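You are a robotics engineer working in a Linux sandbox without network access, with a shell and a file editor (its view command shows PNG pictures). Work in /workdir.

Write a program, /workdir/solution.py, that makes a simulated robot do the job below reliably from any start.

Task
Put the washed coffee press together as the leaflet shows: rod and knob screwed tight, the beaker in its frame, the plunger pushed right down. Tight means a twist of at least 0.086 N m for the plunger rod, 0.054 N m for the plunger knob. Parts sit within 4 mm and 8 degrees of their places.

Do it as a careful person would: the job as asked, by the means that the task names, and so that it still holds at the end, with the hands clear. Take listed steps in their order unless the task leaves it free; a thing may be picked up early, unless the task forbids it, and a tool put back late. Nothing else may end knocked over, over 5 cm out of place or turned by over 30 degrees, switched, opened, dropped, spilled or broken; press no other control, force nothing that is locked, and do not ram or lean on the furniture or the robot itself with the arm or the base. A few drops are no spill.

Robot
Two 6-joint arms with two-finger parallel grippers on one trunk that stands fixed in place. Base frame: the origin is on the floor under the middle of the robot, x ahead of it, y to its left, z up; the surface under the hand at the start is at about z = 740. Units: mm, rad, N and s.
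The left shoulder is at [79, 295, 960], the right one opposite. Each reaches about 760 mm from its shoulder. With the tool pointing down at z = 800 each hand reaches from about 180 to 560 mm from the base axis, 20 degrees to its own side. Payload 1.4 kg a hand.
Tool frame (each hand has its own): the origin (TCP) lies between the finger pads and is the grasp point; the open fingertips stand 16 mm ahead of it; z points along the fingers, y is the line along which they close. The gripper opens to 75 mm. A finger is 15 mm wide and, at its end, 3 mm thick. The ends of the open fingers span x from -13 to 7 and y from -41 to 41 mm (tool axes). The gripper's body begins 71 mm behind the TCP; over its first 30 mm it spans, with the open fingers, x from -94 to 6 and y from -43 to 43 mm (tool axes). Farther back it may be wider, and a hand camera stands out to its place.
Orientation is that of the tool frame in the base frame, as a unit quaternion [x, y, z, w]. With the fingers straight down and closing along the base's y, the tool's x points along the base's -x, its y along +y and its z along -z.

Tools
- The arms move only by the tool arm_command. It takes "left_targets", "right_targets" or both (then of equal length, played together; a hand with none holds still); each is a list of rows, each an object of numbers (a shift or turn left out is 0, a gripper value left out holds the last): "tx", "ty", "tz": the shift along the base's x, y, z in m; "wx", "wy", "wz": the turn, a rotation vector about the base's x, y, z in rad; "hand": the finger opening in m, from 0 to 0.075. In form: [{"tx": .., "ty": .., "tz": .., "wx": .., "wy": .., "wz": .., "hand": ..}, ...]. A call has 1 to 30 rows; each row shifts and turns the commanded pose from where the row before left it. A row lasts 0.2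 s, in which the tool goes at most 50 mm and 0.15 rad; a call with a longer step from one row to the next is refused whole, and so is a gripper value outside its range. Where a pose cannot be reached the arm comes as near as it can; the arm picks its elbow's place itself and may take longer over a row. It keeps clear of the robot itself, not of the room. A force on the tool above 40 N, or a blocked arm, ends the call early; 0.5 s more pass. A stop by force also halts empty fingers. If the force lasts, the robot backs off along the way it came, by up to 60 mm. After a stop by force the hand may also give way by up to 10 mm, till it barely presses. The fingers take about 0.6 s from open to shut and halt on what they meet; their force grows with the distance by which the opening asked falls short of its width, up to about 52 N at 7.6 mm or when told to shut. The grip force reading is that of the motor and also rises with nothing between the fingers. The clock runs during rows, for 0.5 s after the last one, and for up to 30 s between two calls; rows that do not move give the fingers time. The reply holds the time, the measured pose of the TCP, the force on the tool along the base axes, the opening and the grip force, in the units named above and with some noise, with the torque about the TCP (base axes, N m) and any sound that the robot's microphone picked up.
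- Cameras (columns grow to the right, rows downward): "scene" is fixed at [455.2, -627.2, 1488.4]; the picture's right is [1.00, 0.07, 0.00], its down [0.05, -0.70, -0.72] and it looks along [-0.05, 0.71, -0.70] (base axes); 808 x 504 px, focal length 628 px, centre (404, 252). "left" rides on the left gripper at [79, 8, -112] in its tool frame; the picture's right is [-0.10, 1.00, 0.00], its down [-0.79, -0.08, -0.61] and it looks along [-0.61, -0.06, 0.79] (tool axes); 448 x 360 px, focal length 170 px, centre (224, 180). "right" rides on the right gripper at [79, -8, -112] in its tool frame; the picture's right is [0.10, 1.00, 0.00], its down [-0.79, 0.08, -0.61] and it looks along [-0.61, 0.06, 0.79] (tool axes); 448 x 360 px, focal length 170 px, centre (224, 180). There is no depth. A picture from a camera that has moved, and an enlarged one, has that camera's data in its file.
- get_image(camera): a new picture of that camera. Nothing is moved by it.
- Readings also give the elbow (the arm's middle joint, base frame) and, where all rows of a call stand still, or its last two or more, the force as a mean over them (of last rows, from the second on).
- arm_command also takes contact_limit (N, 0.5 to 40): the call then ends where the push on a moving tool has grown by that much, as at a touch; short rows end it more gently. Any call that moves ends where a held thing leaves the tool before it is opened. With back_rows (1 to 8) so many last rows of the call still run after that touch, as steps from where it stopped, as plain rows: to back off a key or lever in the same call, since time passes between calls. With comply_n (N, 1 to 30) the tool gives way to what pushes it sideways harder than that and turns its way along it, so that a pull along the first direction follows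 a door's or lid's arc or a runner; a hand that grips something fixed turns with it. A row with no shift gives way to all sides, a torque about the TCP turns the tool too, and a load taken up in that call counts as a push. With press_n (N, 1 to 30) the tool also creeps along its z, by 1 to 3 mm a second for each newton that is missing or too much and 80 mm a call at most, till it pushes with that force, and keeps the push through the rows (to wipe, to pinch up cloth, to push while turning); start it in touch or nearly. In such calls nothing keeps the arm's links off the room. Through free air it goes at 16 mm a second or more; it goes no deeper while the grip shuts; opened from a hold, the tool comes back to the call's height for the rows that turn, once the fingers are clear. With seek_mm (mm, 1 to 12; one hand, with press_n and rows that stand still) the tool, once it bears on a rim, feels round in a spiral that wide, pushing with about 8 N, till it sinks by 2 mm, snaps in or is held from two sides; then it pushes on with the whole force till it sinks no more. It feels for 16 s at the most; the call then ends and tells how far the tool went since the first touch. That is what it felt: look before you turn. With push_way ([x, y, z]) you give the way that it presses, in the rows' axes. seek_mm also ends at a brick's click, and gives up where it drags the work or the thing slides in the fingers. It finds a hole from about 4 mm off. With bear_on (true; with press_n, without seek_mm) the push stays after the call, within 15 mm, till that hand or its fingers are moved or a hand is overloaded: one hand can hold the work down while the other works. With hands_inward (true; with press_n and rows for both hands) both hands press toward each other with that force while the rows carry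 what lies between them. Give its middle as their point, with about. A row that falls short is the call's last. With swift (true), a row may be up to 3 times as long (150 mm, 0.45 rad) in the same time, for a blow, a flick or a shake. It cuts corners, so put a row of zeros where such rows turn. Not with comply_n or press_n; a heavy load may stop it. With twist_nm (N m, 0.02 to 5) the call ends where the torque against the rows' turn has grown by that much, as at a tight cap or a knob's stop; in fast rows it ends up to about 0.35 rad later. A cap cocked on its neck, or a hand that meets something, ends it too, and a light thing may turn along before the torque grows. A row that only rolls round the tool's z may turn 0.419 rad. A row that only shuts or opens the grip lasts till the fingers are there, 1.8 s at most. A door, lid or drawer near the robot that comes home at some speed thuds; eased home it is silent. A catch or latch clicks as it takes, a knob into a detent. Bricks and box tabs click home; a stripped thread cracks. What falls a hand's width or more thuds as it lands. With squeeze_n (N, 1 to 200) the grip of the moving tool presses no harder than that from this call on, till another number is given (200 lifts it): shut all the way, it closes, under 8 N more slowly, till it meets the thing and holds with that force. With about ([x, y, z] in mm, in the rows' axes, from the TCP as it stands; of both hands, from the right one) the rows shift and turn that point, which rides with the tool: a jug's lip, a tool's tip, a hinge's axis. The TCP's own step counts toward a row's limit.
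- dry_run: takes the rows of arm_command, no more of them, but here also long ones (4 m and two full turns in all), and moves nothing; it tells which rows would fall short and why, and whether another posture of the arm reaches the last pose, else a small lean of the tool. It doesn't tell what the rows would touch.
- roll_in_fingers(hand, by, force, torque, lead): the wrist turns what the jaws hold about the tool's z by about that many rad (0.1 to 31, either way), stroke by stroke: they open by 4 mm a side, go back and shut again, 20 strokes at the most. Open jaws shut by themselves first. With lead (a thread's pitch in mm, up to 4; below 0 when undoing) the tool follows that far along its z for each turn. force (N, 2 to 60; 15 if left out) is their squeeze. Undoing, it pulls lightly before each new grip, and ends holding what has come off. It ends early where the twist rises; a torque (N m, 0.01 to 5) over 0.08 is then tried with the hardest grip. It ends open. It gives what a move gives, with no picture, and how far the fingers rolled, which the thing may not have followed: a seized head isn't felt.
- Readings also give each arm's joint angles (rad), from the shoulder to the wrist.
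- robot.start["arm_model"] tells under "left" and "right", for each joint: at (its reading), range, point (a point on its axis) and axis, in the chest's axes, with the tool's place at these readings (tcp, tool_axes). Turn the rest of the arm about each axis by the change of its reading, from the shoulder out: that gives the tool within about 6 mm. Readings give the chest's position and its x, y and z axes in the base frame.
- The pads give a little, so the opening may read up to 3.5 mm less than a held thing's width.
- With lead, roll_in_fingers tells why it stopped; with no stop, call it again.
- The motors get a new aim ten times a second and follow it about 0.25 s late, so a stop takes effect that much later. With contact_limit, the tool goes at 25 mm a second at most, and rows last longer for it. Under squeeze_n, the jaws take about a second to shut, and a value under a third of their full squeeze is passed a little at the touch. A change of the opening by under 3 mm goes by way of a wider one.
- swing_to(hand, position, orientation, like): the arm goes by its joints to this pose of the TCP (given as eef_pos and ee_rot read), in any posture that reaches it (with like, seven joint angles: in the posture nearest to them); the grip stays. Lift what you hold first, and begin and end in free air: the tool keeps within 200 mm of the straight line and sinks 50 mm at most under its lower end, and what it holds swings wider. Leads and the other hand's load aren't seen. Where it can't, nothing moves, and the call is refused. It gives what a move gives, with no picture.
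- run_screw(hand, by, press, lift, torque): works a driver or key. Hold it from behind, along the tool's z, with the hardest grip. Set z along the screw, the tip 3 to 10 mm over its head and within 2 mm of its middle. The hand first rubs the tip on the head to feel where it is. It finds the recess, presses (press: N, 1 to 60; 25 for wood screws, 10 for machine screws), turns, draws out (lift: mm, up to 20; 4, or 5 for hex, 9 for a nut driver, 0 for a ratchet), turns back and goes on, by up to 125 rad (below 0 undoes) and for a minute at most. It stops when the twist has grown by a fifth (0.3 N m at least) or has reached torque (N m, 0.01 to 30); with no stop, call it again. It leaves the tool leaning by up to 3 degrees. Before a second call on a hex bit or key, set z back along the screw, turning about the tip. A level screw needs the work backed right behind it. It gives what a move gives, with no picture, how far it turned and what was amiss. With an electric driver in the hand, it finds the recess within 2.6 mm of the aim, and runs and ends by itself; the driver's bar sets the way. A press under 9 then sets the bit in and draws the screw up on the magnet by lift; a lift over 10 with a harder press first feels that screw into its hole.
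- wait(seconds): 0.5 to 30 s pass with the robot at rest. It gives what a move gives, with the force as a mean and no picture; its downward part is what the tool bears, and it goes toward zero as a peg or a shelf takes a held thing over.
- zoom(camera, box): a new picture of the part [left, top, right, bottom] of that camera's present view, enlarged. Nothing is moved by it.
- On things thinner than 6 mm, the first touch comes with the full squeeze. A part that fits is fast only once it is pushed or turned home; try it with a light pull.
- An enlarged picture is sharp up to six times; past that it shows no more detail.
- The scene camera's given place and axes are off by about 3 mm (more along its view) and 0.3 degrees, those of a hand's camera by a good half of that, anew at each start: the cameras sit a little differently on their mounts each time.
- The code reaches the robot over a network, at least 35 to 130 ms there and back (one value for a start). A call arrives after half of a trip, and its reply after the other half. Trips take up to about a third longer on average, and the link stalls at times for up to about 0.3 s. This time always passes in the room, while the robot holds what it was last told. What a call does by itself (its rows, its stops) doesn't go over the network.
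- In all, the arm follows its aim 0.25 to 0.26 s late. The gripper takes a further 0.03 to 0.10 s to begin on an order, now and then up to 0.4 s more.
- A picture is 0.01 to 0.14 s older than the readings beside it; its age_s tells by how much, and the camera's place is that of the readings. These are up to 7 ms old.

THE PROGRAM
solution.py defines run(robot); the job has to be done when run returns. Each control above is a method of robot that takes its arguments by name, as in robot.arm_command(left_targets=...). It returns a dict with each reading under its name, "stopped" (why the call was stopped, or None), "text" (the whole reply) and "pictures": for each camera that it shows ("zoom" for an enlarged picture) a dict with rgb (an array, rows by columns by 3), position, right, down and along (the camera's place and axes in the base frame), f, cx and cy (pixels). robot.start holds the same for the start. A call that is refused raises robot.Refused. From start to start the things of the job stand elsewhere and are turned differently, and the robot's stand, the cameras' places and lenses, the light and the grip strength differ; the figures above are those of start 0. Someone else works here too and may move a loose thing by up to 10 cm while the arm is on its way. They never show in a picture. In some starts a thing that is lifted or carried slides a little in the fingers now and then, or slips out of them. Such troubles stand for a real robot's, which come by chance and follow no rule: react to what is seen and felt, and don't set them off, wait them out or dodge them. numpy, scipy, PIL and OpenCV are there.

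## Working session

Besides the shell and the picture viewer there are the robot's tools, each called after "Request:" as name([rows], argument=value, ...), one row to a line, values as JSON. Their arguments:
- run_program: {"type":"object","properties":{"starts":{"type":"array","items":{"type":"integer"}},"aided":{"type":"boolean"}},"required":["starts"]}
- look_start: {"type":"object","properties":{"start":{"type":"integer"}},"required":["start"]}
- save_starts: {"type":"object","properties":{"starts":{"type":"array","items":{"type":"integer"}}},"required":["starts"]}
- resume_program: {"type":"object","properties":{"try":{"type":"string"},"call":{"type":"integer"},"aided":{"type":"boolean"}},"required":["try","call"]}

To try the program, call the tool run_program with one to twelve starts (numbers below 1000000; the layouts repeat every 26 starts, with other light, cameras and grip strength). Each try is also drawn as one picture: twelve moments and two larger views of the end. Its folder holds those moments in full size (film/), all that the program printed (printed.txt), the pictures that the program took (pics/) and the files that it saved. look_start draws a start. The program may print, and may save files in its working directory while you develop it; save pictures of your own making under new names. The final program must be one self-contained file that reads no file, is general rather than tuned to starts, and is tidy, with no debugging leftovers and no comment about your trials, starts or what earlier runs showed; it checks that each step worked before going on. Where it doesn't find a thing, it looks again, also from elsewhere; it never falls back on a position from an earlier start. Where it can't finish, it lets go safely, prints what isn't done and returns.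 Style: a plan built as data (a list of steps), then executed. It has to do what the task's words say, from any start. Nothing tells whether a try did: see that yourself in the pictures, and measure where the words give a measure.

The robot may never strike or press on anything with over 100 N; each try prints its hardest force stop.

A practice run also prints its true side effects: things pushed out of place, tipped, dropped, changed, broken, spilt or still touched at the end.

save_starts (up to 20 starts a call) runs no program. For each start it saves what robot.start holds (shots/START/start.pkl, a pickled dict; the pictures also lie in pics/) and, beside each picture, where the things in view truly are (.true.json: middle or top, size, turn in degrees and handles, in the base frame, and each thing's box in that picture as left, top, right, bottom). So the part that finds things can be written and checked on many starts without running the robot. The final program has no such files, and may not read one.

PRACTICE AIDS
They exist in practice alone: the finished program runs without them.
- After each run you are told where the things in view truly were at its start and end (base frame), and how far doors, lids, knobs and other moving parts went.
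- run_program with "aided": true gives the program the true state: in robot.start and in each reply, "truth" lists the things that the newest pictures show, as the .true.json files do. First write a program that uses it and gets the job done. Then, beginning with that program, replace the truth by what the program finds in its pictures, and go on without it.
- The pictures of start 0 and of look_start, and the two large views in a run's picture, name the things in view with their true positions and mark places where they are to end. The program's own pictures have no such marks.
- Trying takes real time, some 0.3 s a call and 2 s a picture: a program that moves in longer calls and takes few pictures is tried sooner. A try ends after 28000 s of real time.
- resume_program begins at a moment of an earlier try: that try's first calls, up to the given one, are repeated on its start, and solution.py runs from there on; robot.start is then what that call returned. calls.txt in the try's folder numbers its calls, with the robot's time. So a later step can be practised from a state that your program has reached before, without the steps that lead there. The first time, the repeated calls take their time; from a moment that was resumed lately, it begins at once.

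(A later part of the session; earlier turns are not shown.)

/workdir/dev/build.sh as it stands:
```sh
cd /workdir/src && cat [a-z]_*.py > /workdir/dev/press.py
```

```bash
cd /workdir; cat src/e_arm.py; sed -n 312,324p src/h_job.py
```

```text
# ---------------------------------------------------------------- moving an arm

OPEN = 75.0
# For each joint: N m a rad of lead, rad of friction a N m of load, and the deviation of its play.
STIFFNESS = np.array([80, 80, 80, 10, 10, 10])
GEAR_FRICTION = np.array([0, 1.9, 1.9, 0, 0, 0]) / 1000
PLAY = np.array([2.5, 2, 2, 2.5, 2.5, 4]) / 1000
# The corner of the fingers' ends that is lowest in a leaning hand, in the tool's frame.
FINGERTIP = np.array([5, 0, 16])
# Balls that cover an arm: (link, x, y, z, radius) in a link's frame, (x, y, z, radius) in the tool's.
LINK_BALLS = ((1, 0, 0, 100, 45), (1, 0, 0, 180, 45), (1, 0, 0, 264, 55), (2, -60, 0, 60, 45), (2, -60, 0, 130, 36),
              (2, -60, 0, 190, 36), (2, -60, 0, 245, 38), (3, -65, 0, 73, 44), (4, 0, 0, 0, 38))
HAND_BALLS = ((-44, 0, -125, 35), (-15, 24, -86, 27), (-15, -24, -86, 27), (-72, 24, -86, 27), (-72, -24, -86, 27),
              (30, 0, -135, 14), (58, 0, -132, 14), (84, 0, -124, 25))
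FINGER_BALLS = ((0, 2, 11, 6), (-4, 4, 0, 10), (-10, 7, -17, 15), (-13, 11, -38, 18), (-38, 11, -36, 18),
                (-14, 13, -56, 18), (-45, 13, -56, 18), (-74, 13, -56, 18))


class Arm:
    """One arm: where its tool truly is, and how to move it in spite of soft, sticking joints."""

    def __init__(self, robot, side, belief):
        self.robot, self.side, self.belief = robot, side, belief
        self.outward = 1 if side == "left" else -1
        self.base = np.array(robot.start["chest position"]) + [60, 300 * self.outward, 0.2]
        self.offset = belief.add(np.full(6, 0.03))
        self.gain = belief.add(np.full(6, 0.015))
        self.sag = belief.add([1e-5, 0.002, 0.002, 0.008, 0.008, 1e-5], [0, 0.001, 0.001, 0.008, 0.008, 0])
        self.play = belief.add(PLAY)
        self.mount = belief.add(spread(1.8, 1.8, 0.003))
        # How far an aim must lead each joint, forth and back, to keep it moving and to break it loose.
        self.drag = np.array([[8, 7.5, 4.5, 17, 19, 16], [-7, -11.5, -11.5, -20, -18, -16]]) / 1000
        self.kick = np.array([[14, 27, 22, 21, 20, 20], [14, 32, 28, 21, 20, 20]]) / 1000
        self.held, self.angles = None, None
        self.take(robot.start)
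        self.aim = self.angles
        picture = robot.start["pictures"][side]
        self.lens = inv(Posture(self.base, self.angles).tool) @ camera_pose(picture)
        self.focal, self.size = picture["f"], np.array(picture["rgb"].shape[1::-1])
        self.tone = wood_tone(picture["rgb"])

    def take(self, reply):
        """Takes the readings of a reply; the tool's position refines the rounded joint angles."""
        angles = np.delete(reply[self.side + "_joint angles"], 2) - [0, 0, 0, 0, np.pi / 2, 0]
        angles = angles * np.where([1, 0, 0, 0, 1, 1], -self.outward, 1)
        posture = Posture(self.base, angles)
        jacobian = posture.jacobian(posture.tool[:3, 3])[:3]
        miss = reply[self.side + "_eef_pos"] - posture.tool[:3, 3]
        self.note(angles + np.linalg.solve(jacobian.T @ jacobian + 300 ** 2 * np.eye(6), jacobian.T @ miss))
        self.opening, self.twist = reply[self.side + "_opening"], reply[self.side + "_moment"][2]
        self.support = reply[self.side + "_wrist_force"][2]

    def note(self, angles):
        if self.angles is not None:
            travel = abs(angles - self.angles).max()
            self.belief.fade(self.play, np.exp(-travel / 0.1 - 0.05 * min(1, travel / 0.005)), PLAY)
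        self.angles, self.torque = angles, Posture(self.base, angles).weight()

    # ---- the true pose

    def terms(self, angles, torque):
        """The errors of the joint readings: each is a block of the belief times a factor."""
        return (self.offset, 1), (self.play, 1), (self.gain, angles - [0, .4, 1.6, .8, 0, 0]), (self.sag, torque)

    def error(self, angles, torque):
        return sum(self.belief.mean[index] * factor for index, factor in self.terms(angles, torque))

    @property
    def true_angles(self):
        return self.angles + self.error(self.angles, self.torque)

    @property
    def posture(self):
        return Posture(self.base, self.true_angles)

    @property
    def tool(self):
        return self.posture.tool

    @property
    def eye(self):
        return self.tool @ moved(self.lens, self.belief.mean[self.mount])

    @property
    def home(self):
        """True joint angles at which the arm is out of the way, and holds its load upright."""
        tilt = np.clip(np.arccos(-self.held.local[2, 2]) if self.held else 0, 0.35, 1.3)
        return solve(self.base, pointing([230 + 175 * np.sin(tilt), 300 * self.outward, 1030], 0, tilt))

    def jacobian(self, point, of_camera=False):
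        """How a point on the hand, or one fixed to its camera, moves with the belief."""
        result, posture = np.zeros((6, len(self.belief.mean))), self.posture
        for index, factor in self.terms(self.angles, self.torque):
            result[:, index] = posture.jacobian(point) * factor
        if of_camera:
            axes = posture.tool[:3, :3]
            result[:, self.mount] = np.block([[axes, np.cross(axes.T, point - self.eye[:3, 3]).T], [0 * axes, axes]])
        return result

    def reading_for(self, true_angles):
        angles = true_angles - self.error(self.angles, self.torque)
        for _ in range(2):
            angles = true_angles - self.error(angles, Posture(self.base, angles).weight())
        return angles

    def solve(self, tool, margin=0.0):
        """True joint angles for a tool pose, or None where the joints cannot give it."""
        angles = solve(self.base, tool)
        if angles is None:
            return None
        reading = angles - self.belief.mean[self.offset]
        return angles if np.all((reading > LOWEST + margin) & (reading < HIGHEST - margin)) else None

    def balls(self, true_angles, opening):
        """Balls (x, y, z, radius) that cover the links and the hand, and others that cover the fingers."""
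        posture = Posture(self.base, true_angles)
        links = [(*apply(posture.frames[link], centre), radius) for link, *centre, radius in LINK_BALLS]
        hand, fingers = np.array(HAND_BALLS, float), np.array(FINGER_BALLS) + [0, opening / 2, 0, 0]
        fingers = np.vstack([fingers, fingers * [1, -1, 1, 1]])
        for balls in (hand, fingers):
            balls[:, :3] = apply(posture.tool, balls[:, :3])
        return np.vstack([links, hand]), fingers, posture.tool

    # ---- commands

    def command(self, rows, **options):
        reply = self.robot.arm_command(**{self.side + "_targets": rows}, **options)
        self.take(reply)
        if reply["stopped"] or "out of reach" in reply["text"]:
            self.anchor()
            raise Trouble(f"the {self.side} arm {reply['stopped'] or 'fell short'}")

    def send(self, aims, swift=False):
        """Leads the motors through joint aims, a row or more for each."""
        rows, last = [], Posture(self.base, self.aim).tool
        for aim in aims:
            whole = difference(Posture(self.base, aim).tool, last)
            count = int(max(norm(whole[:3]) / 45, norm(whole[3:]) / 0.14) / (3 if swift else 1)) + 1
            for between in np.linspace(self.aim, aim, count + 1)[1:]:
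                pose = Posture(self.base, between).tool
                step = difference(pose, last) / [1000, 1000, 1000, 1, 1, 1]
                rows.append(dict(zip(("tx", "ty", "tz", "wx", "wy", "wz"), step.tolist())))
                last = pose
            self.aim = aim
        for first in range(0, len(rows), 30):
            self.command(rows[first:first + 30], swift=swift)

    def grip(self, opening, force=200):
        """Sets the fingers and waits for them."""
        self.command([{"hand": opening / 1000}] + [{"tx": 0.0}] * (0 if opening else 2), squeeze_n=force)

    def bearing(self, angles, push=0.0):
        """How far the aims must lie from the joints to bear the load and to push down with a force."""
        posture = Posture(self.base, angles)
        weight = 9.81 * sum(shape.mass for shape, _ in self.held.stack) if self.held else 0
        return posture.jacobian(posture.tool[:3, 3])[2] * (weight - push) / 1000 / STIFFNESS

    def rest(self, push=0.0):
        """Aims that leave the joints where they are."""
        return self.angles + self.drag.mean(0) + self.bearing(self.angles, push)

    def leads(self, path, push=0.0):
        """Aims for a path of true joint angles; each leads its joint by its friction, which grows with its load."""
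        aims, last, lead = [], self.angles, self.drag.mean(0)
        for angles, force in zip(map(self.reading_for, path), np.broadcast_to(push, len(path))):
            step, last = angles - last, angles
            forth, back = self.drag + np.outer([1, -1], GEAR_FRICTION * abs(Posture(self.base, angles).weight()))
            lead = np.where(step > 2e-4, forth, np.where(step < -2e-4, back, lead))
            aims.append(angles + lead + self.bearing(angles, force))
        return aims

    def follow(self, path, push=0.0, touch=False, swift=False):
        """Goes through true joint angles and comes to rest at the last.

        Unless it is meant to touch, it learns from what it fell short, or finds that something is in the way.
        """
        aims, end, run = self.leads(path, push), self.reading_for(path[-1]), np.zeros(6)
        for step in np.diff([self.true_angles, *path], axis=0):
            run = np.where(run * step < 0, 0, run) + step
        self.send(aims + [aims[-1]] * 2 + [end + self.drag.mean(0) + self.bearing(end, np.max(push))], swift)
        if touch:
            return
        if norm(difference(Posture(self.base, path[-1]).tool, self.tool)[:3]) > 18:
            self.anchor()
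            raise Trouble(f"something is in the way of the {self.side} arm")
        miss = np.clip(end - self.angles, -0.02, 0.02) * (abs(run) > 0.015)
        self.drag += miss * (0.15 + 0.3 * np.array([run > 0, run < 0]))

    def line(self, start, goal, pace=12.0):
        """True joint angles along the straight line between two tool poses, or None out of reach."""
        step = difference(goal, start)
        count = int(max(norm(step[:3]) / pace, norm(step[3:]) / 0.1)) + 2
        path = [self.solve(moved(start, step * share), -0.06) for share in np.linspace(0, 1, count + 1)[1:]]
        return None if any(angles is None for angles in path) else path

    def swing(self, tool, centre):
        """How far to the left of the way from the shoulder to centre a tool pose heads."""
        return (heading(tool) - np.arctan2(*(centre - self.base)[1::-1]) + np.pi) % (2 * np.pi) - np.pi

    def swung(self, tool, centre, swing):
        """A tool pose turned to a swing, about the upright through centre."""
        return spun(tool, centre, Z * (swing - self.swing(tool, centre)))

    def arc(self, tool, centre, *swings, pace=0.22):
        """True joint angles that take a tool pose from the present swing through others, as far as they reach."""
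        ends = [self.swing(self.tool, centre), *swings]
        path = [self.solve(self.swung(tool, centre, swing), -0.06) for first, last in zip(ends, ends[1:])
                for swing in np.linspace(first, last, int(abs(last - first) / pace) + 3)[1:]]
        return [angles for angles in path if angles is not None] or [self.true_angles]

    def glide(self, goal, pace=12.0, push=0.0, touch=False):
        """Goes straight to a tool pose; a downward push sets in on the way."""
        path = self.line(self.tool, goal, pace)
        if path is None:
            raise Trouble(f"the {self.side} arm cannot reach its goal")
        self.follow(path, np.linspace(0, push, len(path)), touch)

    def anchor(self):
        """Gives the aims anew as a pose, since rows only ever shift them."""
        self.aim = self.rest()
        pose = Posture(self.base, self.aim).tool
        with suppress(self.robot.Refused):
            self.take(self.robot.swing_to(hand=self.side, position=pose[:3, 3].tolist(),
                                          orientation=Rotation.from_matrix(pose[:3, :3]).as_quat().tolist()))

    def nudge(self, step):
        """Turns joints by a few mrad with one short pulse, and learns how hard they stick."""
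        before, way = self.angles, np.sign(step) * (abs(step) > 3e-4)
        index = (way < 0).astype(int), np.arange(6)
        size = np.minimum(abs(step), 0.012)
        self.send([self.rest() + way * (self.kick[index] + size / 0.35), self.rest()])
        short = size - (self.angles - before) * way
        self.kick[index] += abs(way) * np.clip(1.5 * short, -0.005, 0.004)

    def trim(self, point, goal, free, tolerance):
        """Brings a point of the hand onto the line through goal along free, chiefly with the wrist."""
        local, across = apply(inv(self.tool), point), np.eye(3) - np.outer(free, free) / (free @ free)
        for _ in range(6):
            point = apply(self.tool, local)
            miss = across @ (goal - point)
            if norm(miss) < tolerance:
                return
            ease = np.array([0, 0, .08, 1, 1, 0])
            jacobian = across @ self.posture.jacobian(point)[:3] * ease
            self.nudge(ease * np.linalg.solve(jacobian.T @ jacobian + np.eye(6), jacobian.T @ miss))

    def reach(self, goal, tolerance=1.5):
        """Glides to a tool pose and works off what the joints fell short."""
        for again in range(4):
            self.glide(goal)
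            miss = goal[:3, 3] - self.tool[:3, 3]
            if abs(miss @ goal[:3, 2]) < tolerance and norm(miss) < 5:
                break
            if again and norm(miss) > 9:
                raise Trouble(f"the {self.side} arm falls short of its goal")
        self.trim(self.tool[:3, 3], goal[:3, 3], goal[:3, 2], tolerance / 2)

    def descend(self, point, depth):
        """Takes a point of the hand down by the shoulder alone; the other joints stick, which keeps the way true."""
        shoulder = np.eye(6)[1] / -self.posture.jacobian(point)[2, 1]
        self.follow([self.true_angles + shoulder * down for down in np.linspace(0, depth, 9)[1:]], touch=True)

    def wiggle(self, centre, push):
        """Twists the tool to and fro about the upright through centre while it pushes down."""
        now = self.swing(self.tool, centre)
        self.follow(self.arc(self.tool, centre, now + 0.3, now - 0.3, now, pace=0.11), push, touch=True)


                 lambda: arm.wiggle(thing.point(fit.entry), 3))
        for _ in range(4):
            for move in tries:
                move()
                if self.entered(arm, target, fit):
                    return arm
            arm.glide(lifted(arm.tool, 14), 6)
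        raise Trouble(f"the {thing.name} does not go onto the {target.name}")

    def slide(self, arm, base, fit):
        """Takes a load that has entered its base on down, harder if it sticks; the base centres itself on it."""
        thing, end = arm.held, fit.mouth - fit.entry - fit.slide
        for force in (fit.push, 1.5 * fit.push + 3, 2 * fit.push + 4):
```

```bash
cd /workdir; cat src/g_plan.py; cat src/d_belief.py
```

```text
# ---------------------------------------------------------------- choosing poses and ways

def gap_to_columns(balls, columns):
    """The least clearance between balls (x, y, z, radius) and upright cylinders (x, y, radius, top)."""
    if not len(columns) or not len(balls):
        return np.inf
    out = norm(balls[:, None, :2] - columns[:, :2], axis=2) - columns[:, 2]
    up = balls[:, 2:3] - columns[:, 3]
    return (np.hypot(np.maximum(out, 0), np.maximum(up, 0)) + np.minimum(np.maximum(out, up), 0) - balls[:, 3:]).min()


def gap_to_trunk(balls):
    """The least clearance from the robot's beam, its shoulders and its mast."""
    x, y, z, radius = balls.T
    gaps = np.array([np.maximum(x - 157, z - 880), np.maximum(x - 125, z - 1030), np.hypot(x, y) - 100])
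    return (gaps - radius).min()


def lifted(tool, height, back=0.0):
    """A tool pose raised, and drawn back against its heading."""
    return frame(Z * height - back * np.cross(tool[:3, 1], Z)) @ tool


class Planner(Scene):
    """Finds poses and ways that keep the arms clear of the things and of each other."""

    def gauge(self, arm, opening, touching=(), load=None, alone=False, sink=0.0):
        """A function that gives an arm's least clearance at true joint angles.

        The fingers and the load (a thing and its pose in the hand) may meet the things in touching, and then
        the table and the fixtures too, but for those that rise beside a fallen thing. With alone, the other arm is
        taken to be out of the way; with sink, to be about to come down that far.
        """
        others = [column for thing in self.standing(touching) for column in thing.columns()]
        near = [column for thing in touching if not thing.holder for column in thing.columns()]
        handles = [column for thing in self.standing() for column in thing.handle_columns()]
        floor = min((thing.foot[2] + 4 for thing in touching if thing.fallen and not thing.holder), default=np.inf)
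        beside = [(x, y, radius - 14, top) for x, y, radius, top in self.fixtures if top > floor]
        loose = others + (beside if touching else self.fixtures)
        for_links, for_fingers = np.array(others + near + handles + self.fixtures), np.array(loose + handles)
        for_load = np.array(loose + [column for thing in self.standing(touching) for column in thing.handle_columns()])
        other = self.other(arm)
        facing = np.vstack(other.balls(other.home if alone else other.true_angles, other.opening)[:2])
        if other.held and not alone:
            facing = np.vstack([facing, other.held.balls(other.held.pose)])
        if sink:
            facing = np.vstack([facing, facing - [0, 0, sink, 0]])
        carried = np.zeros((0, 4))
        if load:
            thing, pose = load
            carried = np.vstack([thing.balls(pose @ frame(-Z * drop)) for drop in {0, GRIPS[thing.name].slack}])

        def gap(angles):
            links, fingers, tool = arm.balls(angles, opening)
            cargo = np.c_[apply(tool, carried[:, :3]), carried[:, 3]]
            both = np.vstack([links, fingers, cargo])
            low = links if touching else both
            apart = norm(both[:, None, :3] - facing[:, :3], axis=2) - both[:, 3:] - facing[:, 3]
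            return min(gap_to_columns(links, for_links), gap_to_columns(fingers, for_fingers),
                       gap_to_columns(cargo, for_load), gap_to_trunk(both[6:]),
                       (low[:, 2] - low[:, 3]).min() - TABLE, apart.min() - 10)
        return gap

    @staticmethod
    def strain(angles):
        """How awkward joint angles are."""
        return (0.3 * angles[5] ** 2 + angles[4] ** 2 + 10 * max(0, 1.15 - angles[2]) ** 2
                + 4 * max(0, abs(angles[3]) - 1.15) ** 2)

    def stance(self, arm, tool, centre, gap, shifts, headings=()):
        """The best turn of a tool pose about the upright through centre, as (cost, pose); no pose if none fits.

        The pose must also fit when it is lifted and drawn back by each of the shifts, and have one of the headings,
        if there are any.
        """
        best, poses = (np.inf, None), [spun(tool, centre, Z * (yaw - heading(tool))) for yaw in headings]
        for pose in poses or [arm.swung(tool, centre, swing) for swing in np.linspace(-1.5, 1.5, 21)]:
            path = [arm.solve(lifted(pose, *shift), 0.05) for shift in [(0, 0), *shifts]]
            if any(angles is None for angles in path) or max(map(self.strain, path)) > best[0]:
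                continue
            room = min(map(gap, path))
            cost = max(map(self.strain, path)) + 12 / max(room, 1)
            if room > 3 and cost < best[0]:
                best = cost, pose
        return best

    @staticmethod
    def sweep(arm, tool, centre, gap, swing):
        """The swings, leftmost and rightmost, to which a tool pose can turn from a swing and keep clear."""
        ends = []
        for step in (0.2, -0.2):
            end = swing
            while abs(end + step) < 1.65:
                angles = arm.solve(arm.swung(tool, centre, end + step), 0.06)
                if angles is None or angles[2] < 0.8 or gap(angles) < 8:
                    break
                end += step
            ends.append(end)
        return ends

    @staticmethod
    def raised(arm, pose, height):
        """The pose lifted to a height, and drawn towards the shoulder as far as it must be to be reached."""
        pose = lifted(pose, max(0, height - pose[2, 3]))
        inward = unit((arm.base - pose[:3, 3]) * [1, 1, 0])
        for shift in range(0, 200, 10):
            for lean in (0, 0.15, 0.3):
                nearer = moved(pose, np.r_[inward * shift, np.cross(Z, inward) * lean * (shift > 0)])
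                if arm.solve(nearer, 0.03) is not None:
                    return nearer
        return pose

    @staticmethod
    def exits(arm, angles, gap):
        """The three roomiest short ways, as true joint angles, that lead out of a tight place."""
        found, height = [], Posture(arm.base, angles).tool[2, 3]
        for step in product((-.5, -.25, 0, .25, .5), *[(-.2, 0, .2)] * 3, [0], [0]):
            way = np.linspace(angles, angles + step, 9)
            if np.all((way[-1] > LOWEST) & (way[-1] < HIGHEST)) and Posture(arm.base, way[-1]).tool[2, 3] > height - 30:
                rooms = np.array([gap(between) for between in way])
                if rooms.min() > min(rooms[0], 8) - 3:
                    found.append((min(rooms[1:].min(), 20) + min(rooms[-1], 60) / 3 - 5 * norm(step), list(way)))
        return [way for _, way in sorted(found, key=lambda option: -option[0])[:3]]

    def bridge(self, arm, first, last, gap):
        """True joint angles that lead up, across and down from the first to the last, or None."""
        ends = [Posture(arm.base, angles).tool for angles in (first, last)]
        floor, best = min(gap(first), gap(last), 15) - 4, (8, None)
        for height in (0, 860, 910, 960, 1010, 1060, 1110) if arm.held else (930, 980, 1030, 1080, 1120, 0):
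            up, down = (arm.line(pose, self.raised(arm, pose, height), 25) for pose in ends)
            if up is None or down is None:
                continue
            count = int(max(abs(down[-1] - up[-1]) / [.06, .06, .07, .1, .1, .12])) + 2
            across = list(np.linspace(up[-1], down[-1], count + 1)[1:])
            room = min(map(gap, across))
            if room > best[0] and min(map(gap, up + down)) > floor:
                best = room, up + across + down[-2::-1]
                if room > 35:
                    break
        return best[1]

    def route(self, arm, goal):
        """True joint angles that lead clear of everything to a tool pose, or None."""
        gap = self.gauge(arm, arm.opening, load=arm.held and (arm.held, arm.held.local))
        end = arm.solve(goal, -0.06)
        if end is None:
            return None

        def ends():
            yield [arm.true_angles], [end]
            outs, backs = ([[angles], *self.exits(arm, angles, gap)] for angles in (arm.true_angles, end))
            yield from islice(product(outs, backs), 1, None)

        for out, back in ends():
            between = self.bridge(arm, out[-1], back[-1], gap)
            if between:
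                return out[1:] + between + back[::-1]

    def travel(self, arm, goal):
        path = self.route(arm, goal)
        if path is None:
            self.retire(self.other(arm))
            path = self.route(arm, goal)
        if path is None:
            raise Trouble(f"no free way for the {arm.side} arm")
        arm.follow(path)
        arm.anchor()

    def retire(self, arm):
        """Takes an arm back to its own side."""
        if abs(arm.true_angles - arm.home).max() > 0.15:
            path = self.route(arm, Posture(arm.base, arm.home).tool)
            if path is None:
                raise Trouble(f"no free way back for the {arm.side} arm")
            arm.follow(path)

    def lookout(self, arm, points, things, across=None, tilts=(0.55, 0.75, 0.95, 1.15, 1.3)):
        """A tool pose from which an arm's camera sees points on the things, if it can be at right angles to across."""
        centre, other = points.mean(0), self.other(arm)
        gap, back = self.gauge(arm, arm.opening, sink=45), inv(other.tool)
        solids = [([x, y, 0], [(0, radius, 0, top)]) for thing in self.standing(things) for x, y, radius, top in
                  thing.columns() + thing.handle_columns()]
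        radial, best = np.arctan2(*(centre - arm.base)[1::-1]), (np.inf, None)
        for swing, tilt, distance in product(np.linspace(-1.2, 1.2, 13), tilts, (200, 240, 290, 350)):
            axes = pointing(centre, radial + swing, tilt)[:3, :3]
            sight = axes @ unit(Z - 0.1 * X)
            eye = centre - sight * distance
            pose = frame(eye - axes @ arm.lens[:3, 3], axes)
            angles = arm.solve(pose, 0.05)
            if angles is None:
                continue
            cost = distance / 200 + 0.3 * self.strain(angles) + 4 * (tilt - 0.8) ** 2
            if across is not None:
                cost += 3 * (unit(sight[:2]) @ unit(across[:2])) ** 2
            if cost < best[0]:
                hidden = [hidden_by_hand(other.opening, apply(back, points), apply(back, eye))]
                hidden += [hidden_by_solids(solid, points - origin, eye - origin, 3) for origin, solid in solids]
                room = gap(angles)
                cost += 4 * np.any(hidden, 0).mean() + 15 / max(room, 1)
                if room > 20 and cost < best[0]:
                    best = cost, pose
        if best[1] is None:
            raise Trouble(f"the {arm.side} camera finds no place to look from")
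        return best[1]

    def free_place(self, thing):
        """A place among the parts that is roomy, well in from the table's edge and near both arms."""
        columns = [column for other in self.standing([thing]) for column in other.columns() + other.handle_columns()]
        columns = np.array(columns + self.fixtures)
        table, among = self.table(), cv2.convexHull(np.float32([other.foot[:2] for other in self.standing()]))
        grid = product(range(250, 600, 8), range(-300, 301, 8))
        places = np.array([thing.foot[:2], *(spot for spot in grid if cv2.pointPolygonTest(among, spot, True) > -50)])
        inland = np.array([cv2.pointPolygonTest(table, tuple(place), True) for place in places])
        gaps = norm(places[:, None] - columns[:, :2], axis=2) - columns[:, 2]
        crowding = np.maximum(np.where(columns[:, 3] > TABLE + 50, 100, 60) - gaps, 0).max(1)
        reach = np.array([norm(places - arm.base[:2], axis=1) for arm in self.arms]).max(0)
        cost = norm(np.maximum([crowding / 20, (reach - 440) / 30, (65 - inland) / 12], 0), axis=0) ** 2
        cost += 100 * (gaps.min(1) < 42)
        cost[0] -= 0.7
        return np.r_[places[cost.argmin()], TABLE]


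# ---------------------------------------------------------------- what the robot believes

class Belief:
    """One Kalman filter over the errors of both arms and the poses of all things."""

    def __init__(self):
        self.mean, self.covariance = np.zeros(0), np.zeros((0, 0))

    def add(self, deviation, mean=0.0):
        index = slice(len(self.mean), len(self.mean) + len(deviation))
        self.mean = np.pad(self.mean, (0, len(deviation)))
        self.covariance = np.pad(self.covariance, (0, len(deviation)))
        self.reset(index, mean, deviation)
        return index

    def reset(self, index, mean, deviation, like=None):
        """Sets a block anew; like is the Jacobian of what it is derived from."""
        rows = np.zeros_like(self.covariance[index]) if like is None else like @ self.covariance
        self.mean[index], self.covariance[index], self.covariance[:, index] = mean, rows, rows.T
        self.covariance[index, index] = 0 if like is None else rows @ like.T
        self.loosen(index, deviation)

    def loosen(self, index, deviation):
        self.covariance[index, index] += np.diag(np.square(deviation))

    def fade(self, index, keep, deviation):
        self.mean[index] *= keep
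        self.covariance[index] *= keep
        self.covariance[:, index] *= keep
        self.loosen(index, np.sqrt(1 - keep ** 2) * np.asarray(deviation))

    def surprise(self, model, noise):
        """How many deviations a measurement lies from what is expected."""
        residual, jacobian = model()
        return np.sqrt(residual @ np.linalg.solve(jacobian @ self.covariance @ jacobian.T + noise, residual))

    def update(self, model, noise):
        """Takes in a measurement; model gives its residual and Jacobian at the present mean."""
        prior = self.mean
        for _ in range(3):
            residual, jacobian = model()
            gain = np.linalg.solve(jacobian @ self.covariance @ jacobian.T + noise, jacobian @ self.covariance).T
            self.mean = prior + gain @ (residual + jacobian @ (self.mean - prior))
        rest = np.eye(len(prior)) - gain @ jacobian
        self.covariance = rest @ self.covariance @ rest.T + gain @ noise @ gain.T


def spread(across, up, lean):
    """Deviations of a pose."""
    return np.array([across, across, up, lean, lean, lean])


class Thing:
    """A part, or a stack of parts on one axis, that stands in the room or rides in a hand."""

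    def __init__(self, belief, name):
        self.belief, self.name, self.shape = belief, name, SHAPES[name]
        self.parts = {name: 0.0}
        self.index, self.axes = belief.add(np.ones(6)), np.eye(3)
        self.holder, self.known, self.merit = None, False, 0.0
        self.rest, self.fallen, self.handle = self.shape.rest, False, None
        self.base, self.level, self.origin = None, 0.0, None

    @property
    def stack(self):
        return [(SHAPES[name], foot) for name, foot in self.parts.items()]

    @property
    def face(self):
        """The widest shape, by which the thing is recognised, and the height of its foot."""
        return max(self.stack, key=lambda entry: entry[0].radius)

    @property
    def local(self):
        """The pose in the frame of the hand that holds it, else in the room."""
        state = self.belief.mean[self.index]
        return frame(state[:3], turn(state[3:]) @ self.axes)

    @property
    def pose(self):
        return self.holder.tool @ self.local if self.holder else self.local

    @property
    def foot(self):
        return self.pose[:3, 3]

    @property
    def axis(self):
        return self.pose[:3, 2]

    @property
    def height(self):
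        return max(foot + shape.height for shape, foot in self.stack)

    def point(self, height):
        return self.foot + self.axis * height

    def put(self, local, deviation, holder=None, like=None):
        self.axes, self.holder, self.known = local[:3, :3], holder, True
        self.belief.reset(self.index, np.r_[local[:3, 3], 0, 0, 0], deviation, like)

    def stand(self, place, deviation, guide=None):
        """Takes it to stand upright on its support, about at a place that is known from the thing guide."""
        like = guide and guide.jacobian() * spread(1, 0, 0)[:, None]
        up, lean = (3 + self.rest, 0.08) if self.fallen else (0.2, 0.003)
        self.put(frame([*place[:2], TABLE + self.rest]), spread(deviation, up, lean), like=like)

    def mount(self, base, level, doubt):
        """Takes it to sit on the axis of a standing thing, about at a level, and to be measured on its own."""
        base.parts = {name: foot for name, foot in base.parts.items() if name not in self.parts}
        self.put(base.pose @ frame(Z * level), spread(0.25, doubt, 0.01), like=base.jacobian())
        self.base, self.level = base, level

    def merge(self, level):
        """Makes it a part of the thing that it sits on."""
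        self.base.parts.update({name: level + foot for name, foot in self.parts.items()})
        self.known, self.level = False, level

    def jacobian(self):
        result = self.holder.jacobian(self.foot) if self.holder else np.zeros((6, len(self.belief.mean)))
        result[:, self.index] = np.kron(np.eye(2), self.holder.tool[:3, :3] if self.holder else np.eye(3))
        return result

    def columns(self):
        """Upright cylinders (x, y, radius, top) that enclose it."""
        return [(*self.foot[:2], shape.radius, self.foot[2] + foot + shape.height) for shape, foot in self.stack]

    def handle_columns(self):
        """Upright cylinders that enclose the frame's handle, or every place where it may be."""
        if self.name != "frame":
            return []
        if self.handle is None:
            return [(*self.foot[:2], 84, self.foot[2] + 107)]
        return [(*(self.foot + self.handle * out)[:2], 8, self.foot[2] + top)
                for out, top in ((48, 99), (60, 107), (73, 101))]

    def balls(self, pose=np.eye(4)):
        """Balls (x, y, z, radius) that roughly cover it in a pose."""
        result = []
        for shape, foot in self.stack:
            rim = [] if shape.radius < 15 else 0.85 * shape.radius * np.exp(1j * np.arange(8) * np.pi / 4)
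            for height in np.linspace(0, shape.height, int(1.5 + shape.height / 25)):
                result.append((0, 0, foot + height, min(shape.radius, 8)))
                result += [(point.real, point.imag, foot + height, 6) for point in rim]
        result = np.array(result)
        return np.c_[apply(pose, result[:, :3]), result[:, 3]]
```

```bash
cd /workdir; cp dev/press.py /tmp/press_before.py; sh dev/build.sh; cmp dev/press.py /tmp/press_before.py && echo same; cp dev/press.py fallback_048.py; cp solution.py dev/x_plunge.py; cp -r src src_old11; cp dev/press.py solution.py; cat src/b_shapes.py; cat dev/harness.py dev/hooks.py dev/dev_solution.py dev/sm.sh dev/lg.sh dev/ed.py; ls start0/pics tmp | head -20; du -sh runs; df -h . | tail -1
```

```text
same
# ---------------------------------------------------------------- the parts

@dataclass
class Shape:
    """A round part, with heights from its foot.

    rings (radius, height) and walls (radius, from, to) are its visible edges; solids (inner radius,
    outer radius, from, to) hide what lies behind them; marks (height, inner radius, outer radius,
    look, poor share, good share) tell it from other things; rest is its foot's height over the table,
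    quality the share of its edges that a picture usually shows.
    """
    radius: float
    height: float
    rest: float = 0.0
    mass: float = 0.02
    quality: float = 0.65
    rings: tuple = ()
    walls: tuple = ()
    solids: tuple = ()
    ball: tuple = ()
    holes: tuple = ()
    marks: tuple = ()


SHAPES = {
    "cross plate": Shape(
        29, 18, rings=((29, 1.8), (29, 0), (24.9, 1.8), (24.9, 0), (9.1, 1.8), (3, 18)), walls=((4, 4, 16.5),),
        solids=((24.9, 29, 0, 1.8), (0, 4, 0, 17)),
        marks=((2, 25.5, 28.3, "grey", .25, .75), (2, 34, 40, "wood", .5, .95), (2, 13, 20, "wood", .25, .6),
               (4, 0, 6, "grey", .3, .8))),
    "mesh disc": Shape(
        30, 1, rest=18, mass=0.01, quality=0.8, rings=((30.1, 0.8), (4.25, 0.8)), solids=((4.25, 30, -2.4, 0.8),),
        marks=((1, 14, 22, "grey", .75, .95), (1, 22, 27, "grey", .6, .95), (1, 35, 41, "wood", .5, .95),
               (1, 6, 20, "lit", .55, .85), (1, 0, 2.5, "wood", -.3, .3))),
    "spring plate": Shape(
        29.5, 4, rest=18, quality=0.6, rings=((9, 3.8), (4.25, 3.8), (28.8, 2.5)), holes=(8, 18, 4.3, 2.3),
        solids=((4.25, 28, 0, 2.3), (4.25, 9, 0, 3.8)),
        marks=((3, 7, 11, "grey", .5, .9), (3, 24, 27, "grey", .4, .8), (3, 16, 20, "wood", .05, .25),
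               (3, 35, 41, "wood", .5, .95))),
    "rod": Shape(
        8, 148, rest=8, mass=0.04, quality=0.48, rings=((8, 0), (8, 16), (3, 139), (2, 148)),
        walls=((8, 1, 15), (3, 26, 137), (2.5, 140, 147)),
        solids=((0, 8, 0, 16), (0, 3, 16, 139), (0, 2.5, 139, 147.5)),
        marks=((17, 0, 6, "grey", .2, .8), (8, 12, 17, "wood", .5, .9), (16, 8, 8, "rim", .1, .6),
               (145, 0, 2, "grey", .1, .7))),
    "lid": Shape(
        35.5, 38, mass=0.04, quality=0.6, rings=((35.5, 13), (29.5, 0.3), (9.2, 36.6)), walls=((9.2, 26, 36),),
        solids=((3.4, 9.2, 20, 36.6), (28, 29.5, 0.3, 13), (3.4, 35.5, 12.5, 13), (3.4, 33.6, 11.8, 13.6),
                (3.4, 28, 13, 18), (3.4, 18, 18, 23)),
        marks=((17, 15, 30, "grey", .45, .8), (13, 41, 47, "wood", .45, .9), (33, 0, 7, "dark", .4, .85),
               (17, 18, 30, "lit", .5, .9))),
    "knob": Shape(
        13.3, 25, mass=0.01, quality=0.73, ball=(13.2, 12), solids=((0, 11, 5, 19), (0, 7, 1, 23)),
        marks=((12, 0, 10, "dark", .5, .9), (12, 0, 10, "grey", .3, .7), (12, 20, 27, "wood", .6, .95),
               (12, 20, 27, "lit", .6, .95))),
    "frame": Shape(
        37, 73, quality=0.68, rings=((36.8, 73), (34.2, 55.5), (36.8, 5.5)), solids=((34.2, 35, 55.5, 72),),
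        marks=((6, 0, 30, "grey", .2, .6), (73, 36.8, 36.8, "rim", .1, .6), (5.5, 36.8, 36.8, "rim", .05, .5))),
    "beaker": Shape(
        33, 118.5, mass=0.1, quality=0.62, rings=((33.1, 118.4), (31.7, 118.6), (32.6, 1)), walls=((33, 5, 112),),
        solids=((31.6, 32.3, 0, 117.5),), marks=((118.5, 32.3, 32.3, "rim", .1, .7),)),
}


def hidden_by_solids(solids, points, eye, margin):
    """Which points have one of the solids, grown by margin, between them and the eye."""
    if not len(solids):
        return np.zeros(len(points), bool)
    inner, outer, low, high = np.array(solids, float).T[:, :, None]
    ray = eye - points
    rise = np.where(abs(ray[:, 2]) < 1e-6, 1e-6, ray[:, 2])
    ends = np.array([(low - margin - points[:, 2]) / rise, (high + margin - points[:, 2]) / rise])
    first, last = np.clip(ends.min(0), 0, 1), np.clip(ends.max(0), 0, 1)
    nearest = np.clip(-(points * ray)[:, :2].sum(1) / np.maximum((ray[:, :2] ** 2).sum(1), 1e-9), first, last)
    radii = norm(points[:, :2] + np.array([first, last, nearest])[..., None] * ray[:, :2], axis=-1)
    return ((last > first) & (radii[2] < outer + margin) & (radii[:2].max(0) > inner - margin)).any(0)


def hidden_by_hand(opening, points, eye):
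    """Which points, in the tool's frame, lie behind the fingers or the gripper's body."""
    half = opening / 2
    blocks = [[(0, 0, 1, 18), (0, 0, -1, 70), (1, 0, 0, 8), (-1, 0, 1.1, 25), (0, -side, 0, 1 - half),
               (0, side, .36, half + 10.5)] for side in (1, -1)]
    blocks.append([(0, 0, 1, -56), (0, 0, -1, 200), (1, 0, 0, 6), (-1, 0, 0, 96), (0, 1, 0, 48), (0, -1, 0, 48)])
    blocks = np.array(blocks)
    room = blocks[..., 3:] - blocks[..., :3] @ points.T
    rate = blocks[..., :3] @ (eye - points).T
    limit = room / np.where(abs(rate) < 1e-9, 1e-9, rate)
    first, last = np.where(rate < 0, limit, 0).max(1), np.where(rate >= 0, limit, 1).min(1)
    return (np.minimum(last, 1) > np.maximum(first, 0)).any(0)


"""Development wrapper: logs, overlays, checkpoints."""
import sys,pickle,os,traceback,time
import numpy as np,cv2
import press as P
np.set_printoptions(precision=1,suppress=True,linewidth=200)
class Rec:
    def __init__(s,robot): s.r=robot; s.n=0; s.start=robot.start; s.Refused=robot.Refused; s.last=None; s.truth={}; s.clock=0
    def __getattr__(s,name):
        if name.startswith('__'): raise AttributeError(name)
        def f(**k):
            s.n+=1; r=getattr(s.r,name)(**k); s.last=r; s.clock=r.get('clock',s.clock)
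            if r.get('truth'): s.truth.update({t['name']:t for t in r['truth']})
            if r.get('stopped'): log('STOP',r['stopped'])
            for l in r['text'].split('\n'):
                if any(w in l for w in('sound','heard','short','thud','click','crack','slid')): log('  TEXT',l[:200])
            return r
        return f
rec=None; views=[]
def log(*a): print(f'[{rec.n if rec else 0}]',*a,file=open('log.txt','a'))
def wrap(cls,name,after=None,before=None):
    f=getattr(cls,name)
    def g(s,*a,**k):
        if before: before(s,*a,**k)
        r=f(s,*a,**k)
        if after: after(r,s,*a,**k)
        return r
    setattr(cls,name,g)
fits=[]
wrap(P.View,'fit',lambda r,s,*a:fits.append((s,r)))
def draw(view,fit,col):
    if fit is None: return
    for u,w in zip(view.project(fit.points),fit.weights): cv2.circle(view.over,tuple(np.round(u*4).astype(int).tolist()),3,col if w>.4 else (255,0,0),-1,cv2.LINE_AA,2)
def flush():
    while views:
        v=views.pop(); cv2.imwrite(f'v{v.n:04d}.jpg',v.over[...,::-1],[1,92])
def snapped(v,s,arm,box):
    flush(); v.n=rec.n; v.over=v.rgb.copy(); cv2.putText(v.over,f'{rec.n} {arm.side[0]}',(3,14),0,.5,(255,255,0)); views.append(v); cv2.imwrite(f'r{v.n:04d}.png',v.rgb[...,::-1])
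    if DUMP:
        robot=s.robot; s.robot=None
        attach(s,None)
        pickle.dump((s,arm.side,dict(rgb=v.rgb,f=v.focal,cx=v.centre[0]+.5,cy=v.centre[1]+.5)),open(f's{v.n:04d}.pkl','wb')); attach(s,robot)
wrap(P.Scene,'snap',snapped); DUMP=True
sur=[0]
wrap(P.Belief,'surprise',lambda r,*a:sur.__setitem__(0,r))
pre={}
def tracked(ok,s,arm,view,t,*a):
    f=max([f for v,f in fits if f],key=lambda f:f.quality,default=None); draw(view,f,(0,255,0) if ok else (0,160,255))
    if not ok or VERBOSE: log(f'   {arm.side[0]} {t.name[:6]}',('ok' if ok else 'NO'),f'q{f.quality:.2f} n{len(f.points)} s{sur[0]:.1f}' if f else '-',f'sd{pre["sd"]:.1f}',t.foot-pre['p'] if ok else '')
def pretrack(s,arm,view,t,*a): fits.clear(); sur[0]=-1; pre.update(p=t.foot,sd=s.doubt(arm,t)[1])
wrap(P.Scene,'track',tracked,pretrack); VERBOSE=True
def spotted(r,s,arm,view,things,roam=0):
    if things: log('   spot',arm.side[0],[(t.name[:6],*t.foot[:2].round().astype(int).tolist(),round(float(t.merit),1)) for t in r])
wrap(P.Scene,'spot',spotted)
def attach(job,robot):
    job.robot=robot
    for a in job.arms: a.robot=robot
    job.mishaps=(P.Trouble,robot.Refused,np.linalg.LinAlgError) if robot else None
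def save(job,i):
    robot=job.robot; attach(job,None); pickle.dump((job,i,rec.n),open(f'step{i}.pkl','wb')); attach(job,robot)
def run(robot,resume=None,stop=99,extra=None):
    global rec
    rec=Rec(robot); first=0
    if resume: job,first,rec.n=pickle.load(open(resume,'rb')); attach(job,rec)
    else: job=P.Job(rec)
    if isinstance(first,str): first=99
    try:
        for i,(_,step,*args) in list(enumerate(P.PLAN))[first:stop]:
            save(job,i); log('STEP',i,_,'t',rec.clock,time.strftime('%H:%M:%S')); why=job.attempt(step,args)
            if why: log('GIVE UP',why); print(f'[{rec.n}] step {i}',why); job.give_up(); flush(); return
        save(job,min(stop,len(P.PLAN))); log('END',rec.clock,time.strftime('%H:%M:%S'))
        if extra: extra(job)
    except Exception as e: log('FAIL',traceback.format_exc()); print(f'[{rec.n}]',repr(e))
    flush()
from harness import *
import harness as H
from press import *
D=[1,1,1,57,57,57]
wrap(Job,'choose_grasp',lambda r,s,t,*a:log('grasp',t.name,r[0].side,'tilt %.2f'%np.arccos(-r[1][2,2]),r[0].solve(r[1])*57.3))
wrap(Arm,'grip',lambda r,s,o,*a,**k:log('  grip',s.side[0],o,'->',s.opening))
wrap(Arm,'glide',lambda r,s,g,*a,**k:log('  glide',s.side[0],'miss',difference(g,s.tool)*D))
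st={}
wrap(Arm,'nudge',lambda r,s,d:log('  nudge',(d*1e3)[2:5],((s.angles-st['q'])*1e3)),lambda s,d:st.update(q=s.angles))
wrap(Arm,'descend',lambda r,s,p,d:log('descend %.1f'%d))
wrap(Scene,'refit',lambda r,s,a,v,t:log('   refit',t.name,r,t.foot-st['p']),lambda s,a,v,t:st.update(p=t.foot))
wrap(Arm,'wiggle',lambda r,s,*d:log('wiggle'))
wrap(Planner,'travel',lambda r,s,a,g:log('  travel',a.side[0],g[:3,3],'miss',difference(g,a.tool)*D))
wrap(Job,'watch',lambda r,s,a,t,m,**k:log(' rel',a.held.point(m.entry)-t.point(m.mouth),'lean',lean_between(a.held.axis,t.axis)[:2]*57.3))
wrap(Job,'align',lambda r,s,*a:log('aligned %.1f'%r))
wrap(Job,'measure',lambda r,s,e,t,*a:log('level',t.name,r,'%.1f'%t.level,t.base.foot[:2]))
wrap(Job,'slide',lambda r,s,a,b,*k:log('slid to %.1f'%(a.held.foot-b.foot)[2],a.support))
_st=Job.stroke
def stroke(s,a,path,p):
    r=_st(a,path,p); log('stroke %.1f twist %.2f'%(abs(path[0]-path[-1])[5],r)); return r
Job.stroke=stroke
wrap(Job,'hangs',lambda r,s,a,b,l:log('hangs',r,a.held.foot-b.foot))
wrap(Job,'relocate',None,lambda s,a,t:log('RELOCATE',t.name))
wrap(Job,'insert',lambda r,s,t,*a,**k:log('inserted'))
last=[]
def tinit(s,*a): Exception.__init__(s,*a); last[:]=[a[0],[f.name for f in traceback.extract_stack()[-12:-1] if f.name not in('g','run','attempt')]]; log('TROUBLE',*last)
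Trouble.__init__=tinit
wrap(Job,'recover',None,lambda s:log('RECOVER'))
wrap(Job,'lose_beaker',None,lambda s,a:log('LOSE BEAKER',a.opening))
wrap(Job,'set_down',None,lambda s,a,p,*k:log('SET DOWN',a.held.name,p))
import sys; sys.path.insert(0,'/workdir/dev')
import harness as H, hooks
def run(robot): H.run(robot)
#!/bin/sh
# sm.sh RUN : one summary a start
for d in /workdir/runs/$1_start*; do echo "== ${d##*/} $(cat $d/printed.txt | tr '\n' ' ' | cut -c1-200)"
awk '/STEP/{st=$3} /TROUBLE|GIVE|FAIL|RELOC|TEXT|STOP/{print "  s" st, $0} ' $d/log.txt | sed -E "s/'_run_module_as_main', |'_run_code', |'<module>', //g" | cut -c1-150
awk '/STEP/{st=$3; if(st==5||st==8) printf "\n  %s:", st==5?"rod":"knob"} /stroke/{if(st==5||st==8) printf " %s/%s", lv, substr($5,2)} /level/{lv=$5} /hangs/{h=h " " $3} /wiggle/{w=w " s" st} /slid/{s=s " " $4} /level (plunger|beaker|lid|mesh|spring)/{l=l " " $(NF>7&&($3=="mesh"||$3=="spring")?6:5)} END{print "\n  hangs" h, "| wiggle" w, "| slid" s, "| levels" l}' $d/log.txt | sed 1d
done
#!/bin/sh
# lg.sh RUN [from-call [to-call]] : the log without the routine lines
f=$(ls -d /workdir/runs/$1* | tail -1)/log.txt
awk -v a=${2:-0} -v b=${3:-99999} '{n=$1; gsub(/[][]/,"",n); if (n+0>=a && n+0<=b) print}' $f | grep -v -E "${SKIP:-^\[[0-9]+\]   +(nudge|grip|glide|travel|[lr] [a-z ]+ ok|spot)|\]  rel}" | sed -E 's/ +/ /g' | cut -c1-${W:-170}
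def sub(f,a,b):
    f='/workdir/'+f; s=open(f).read(); assert s.count(a)==1,(f,a,s.count(a)); open(f,'w').write(s.replace(a,b))
def span(f,a,b,new):
    f='/workdir/'+f; s=open(f).read(); assert s.count(a)==1,(f,a,s.count(a)); i=s.index(a); j=s.index(b,i+1) if b else len(s); open(f,'w').write(s[:i]+new+s[j:])
A,B,C,D,E,F,G,H,Z=['src/'+n+'.py' for n in 'a_geometry b_shapes c_vision d_belief e_arm f_scene g_plan h_job z_run'.split()]
start0/pics:
000_left.json
000_left.png
000_right.json
000_right.png
000_scene.json
000_scene.png

tmp:
a.png
b.png
bk.py
body.pkl
c.png
fail0_0.pkl
fail11_0.pkl
fail12_0.pkl
fail1_0.pkl
fail2_0.pkl
fail7_0.pkl
9.0G	runs
/dev/vda        252G   11G   71G  13% /
```

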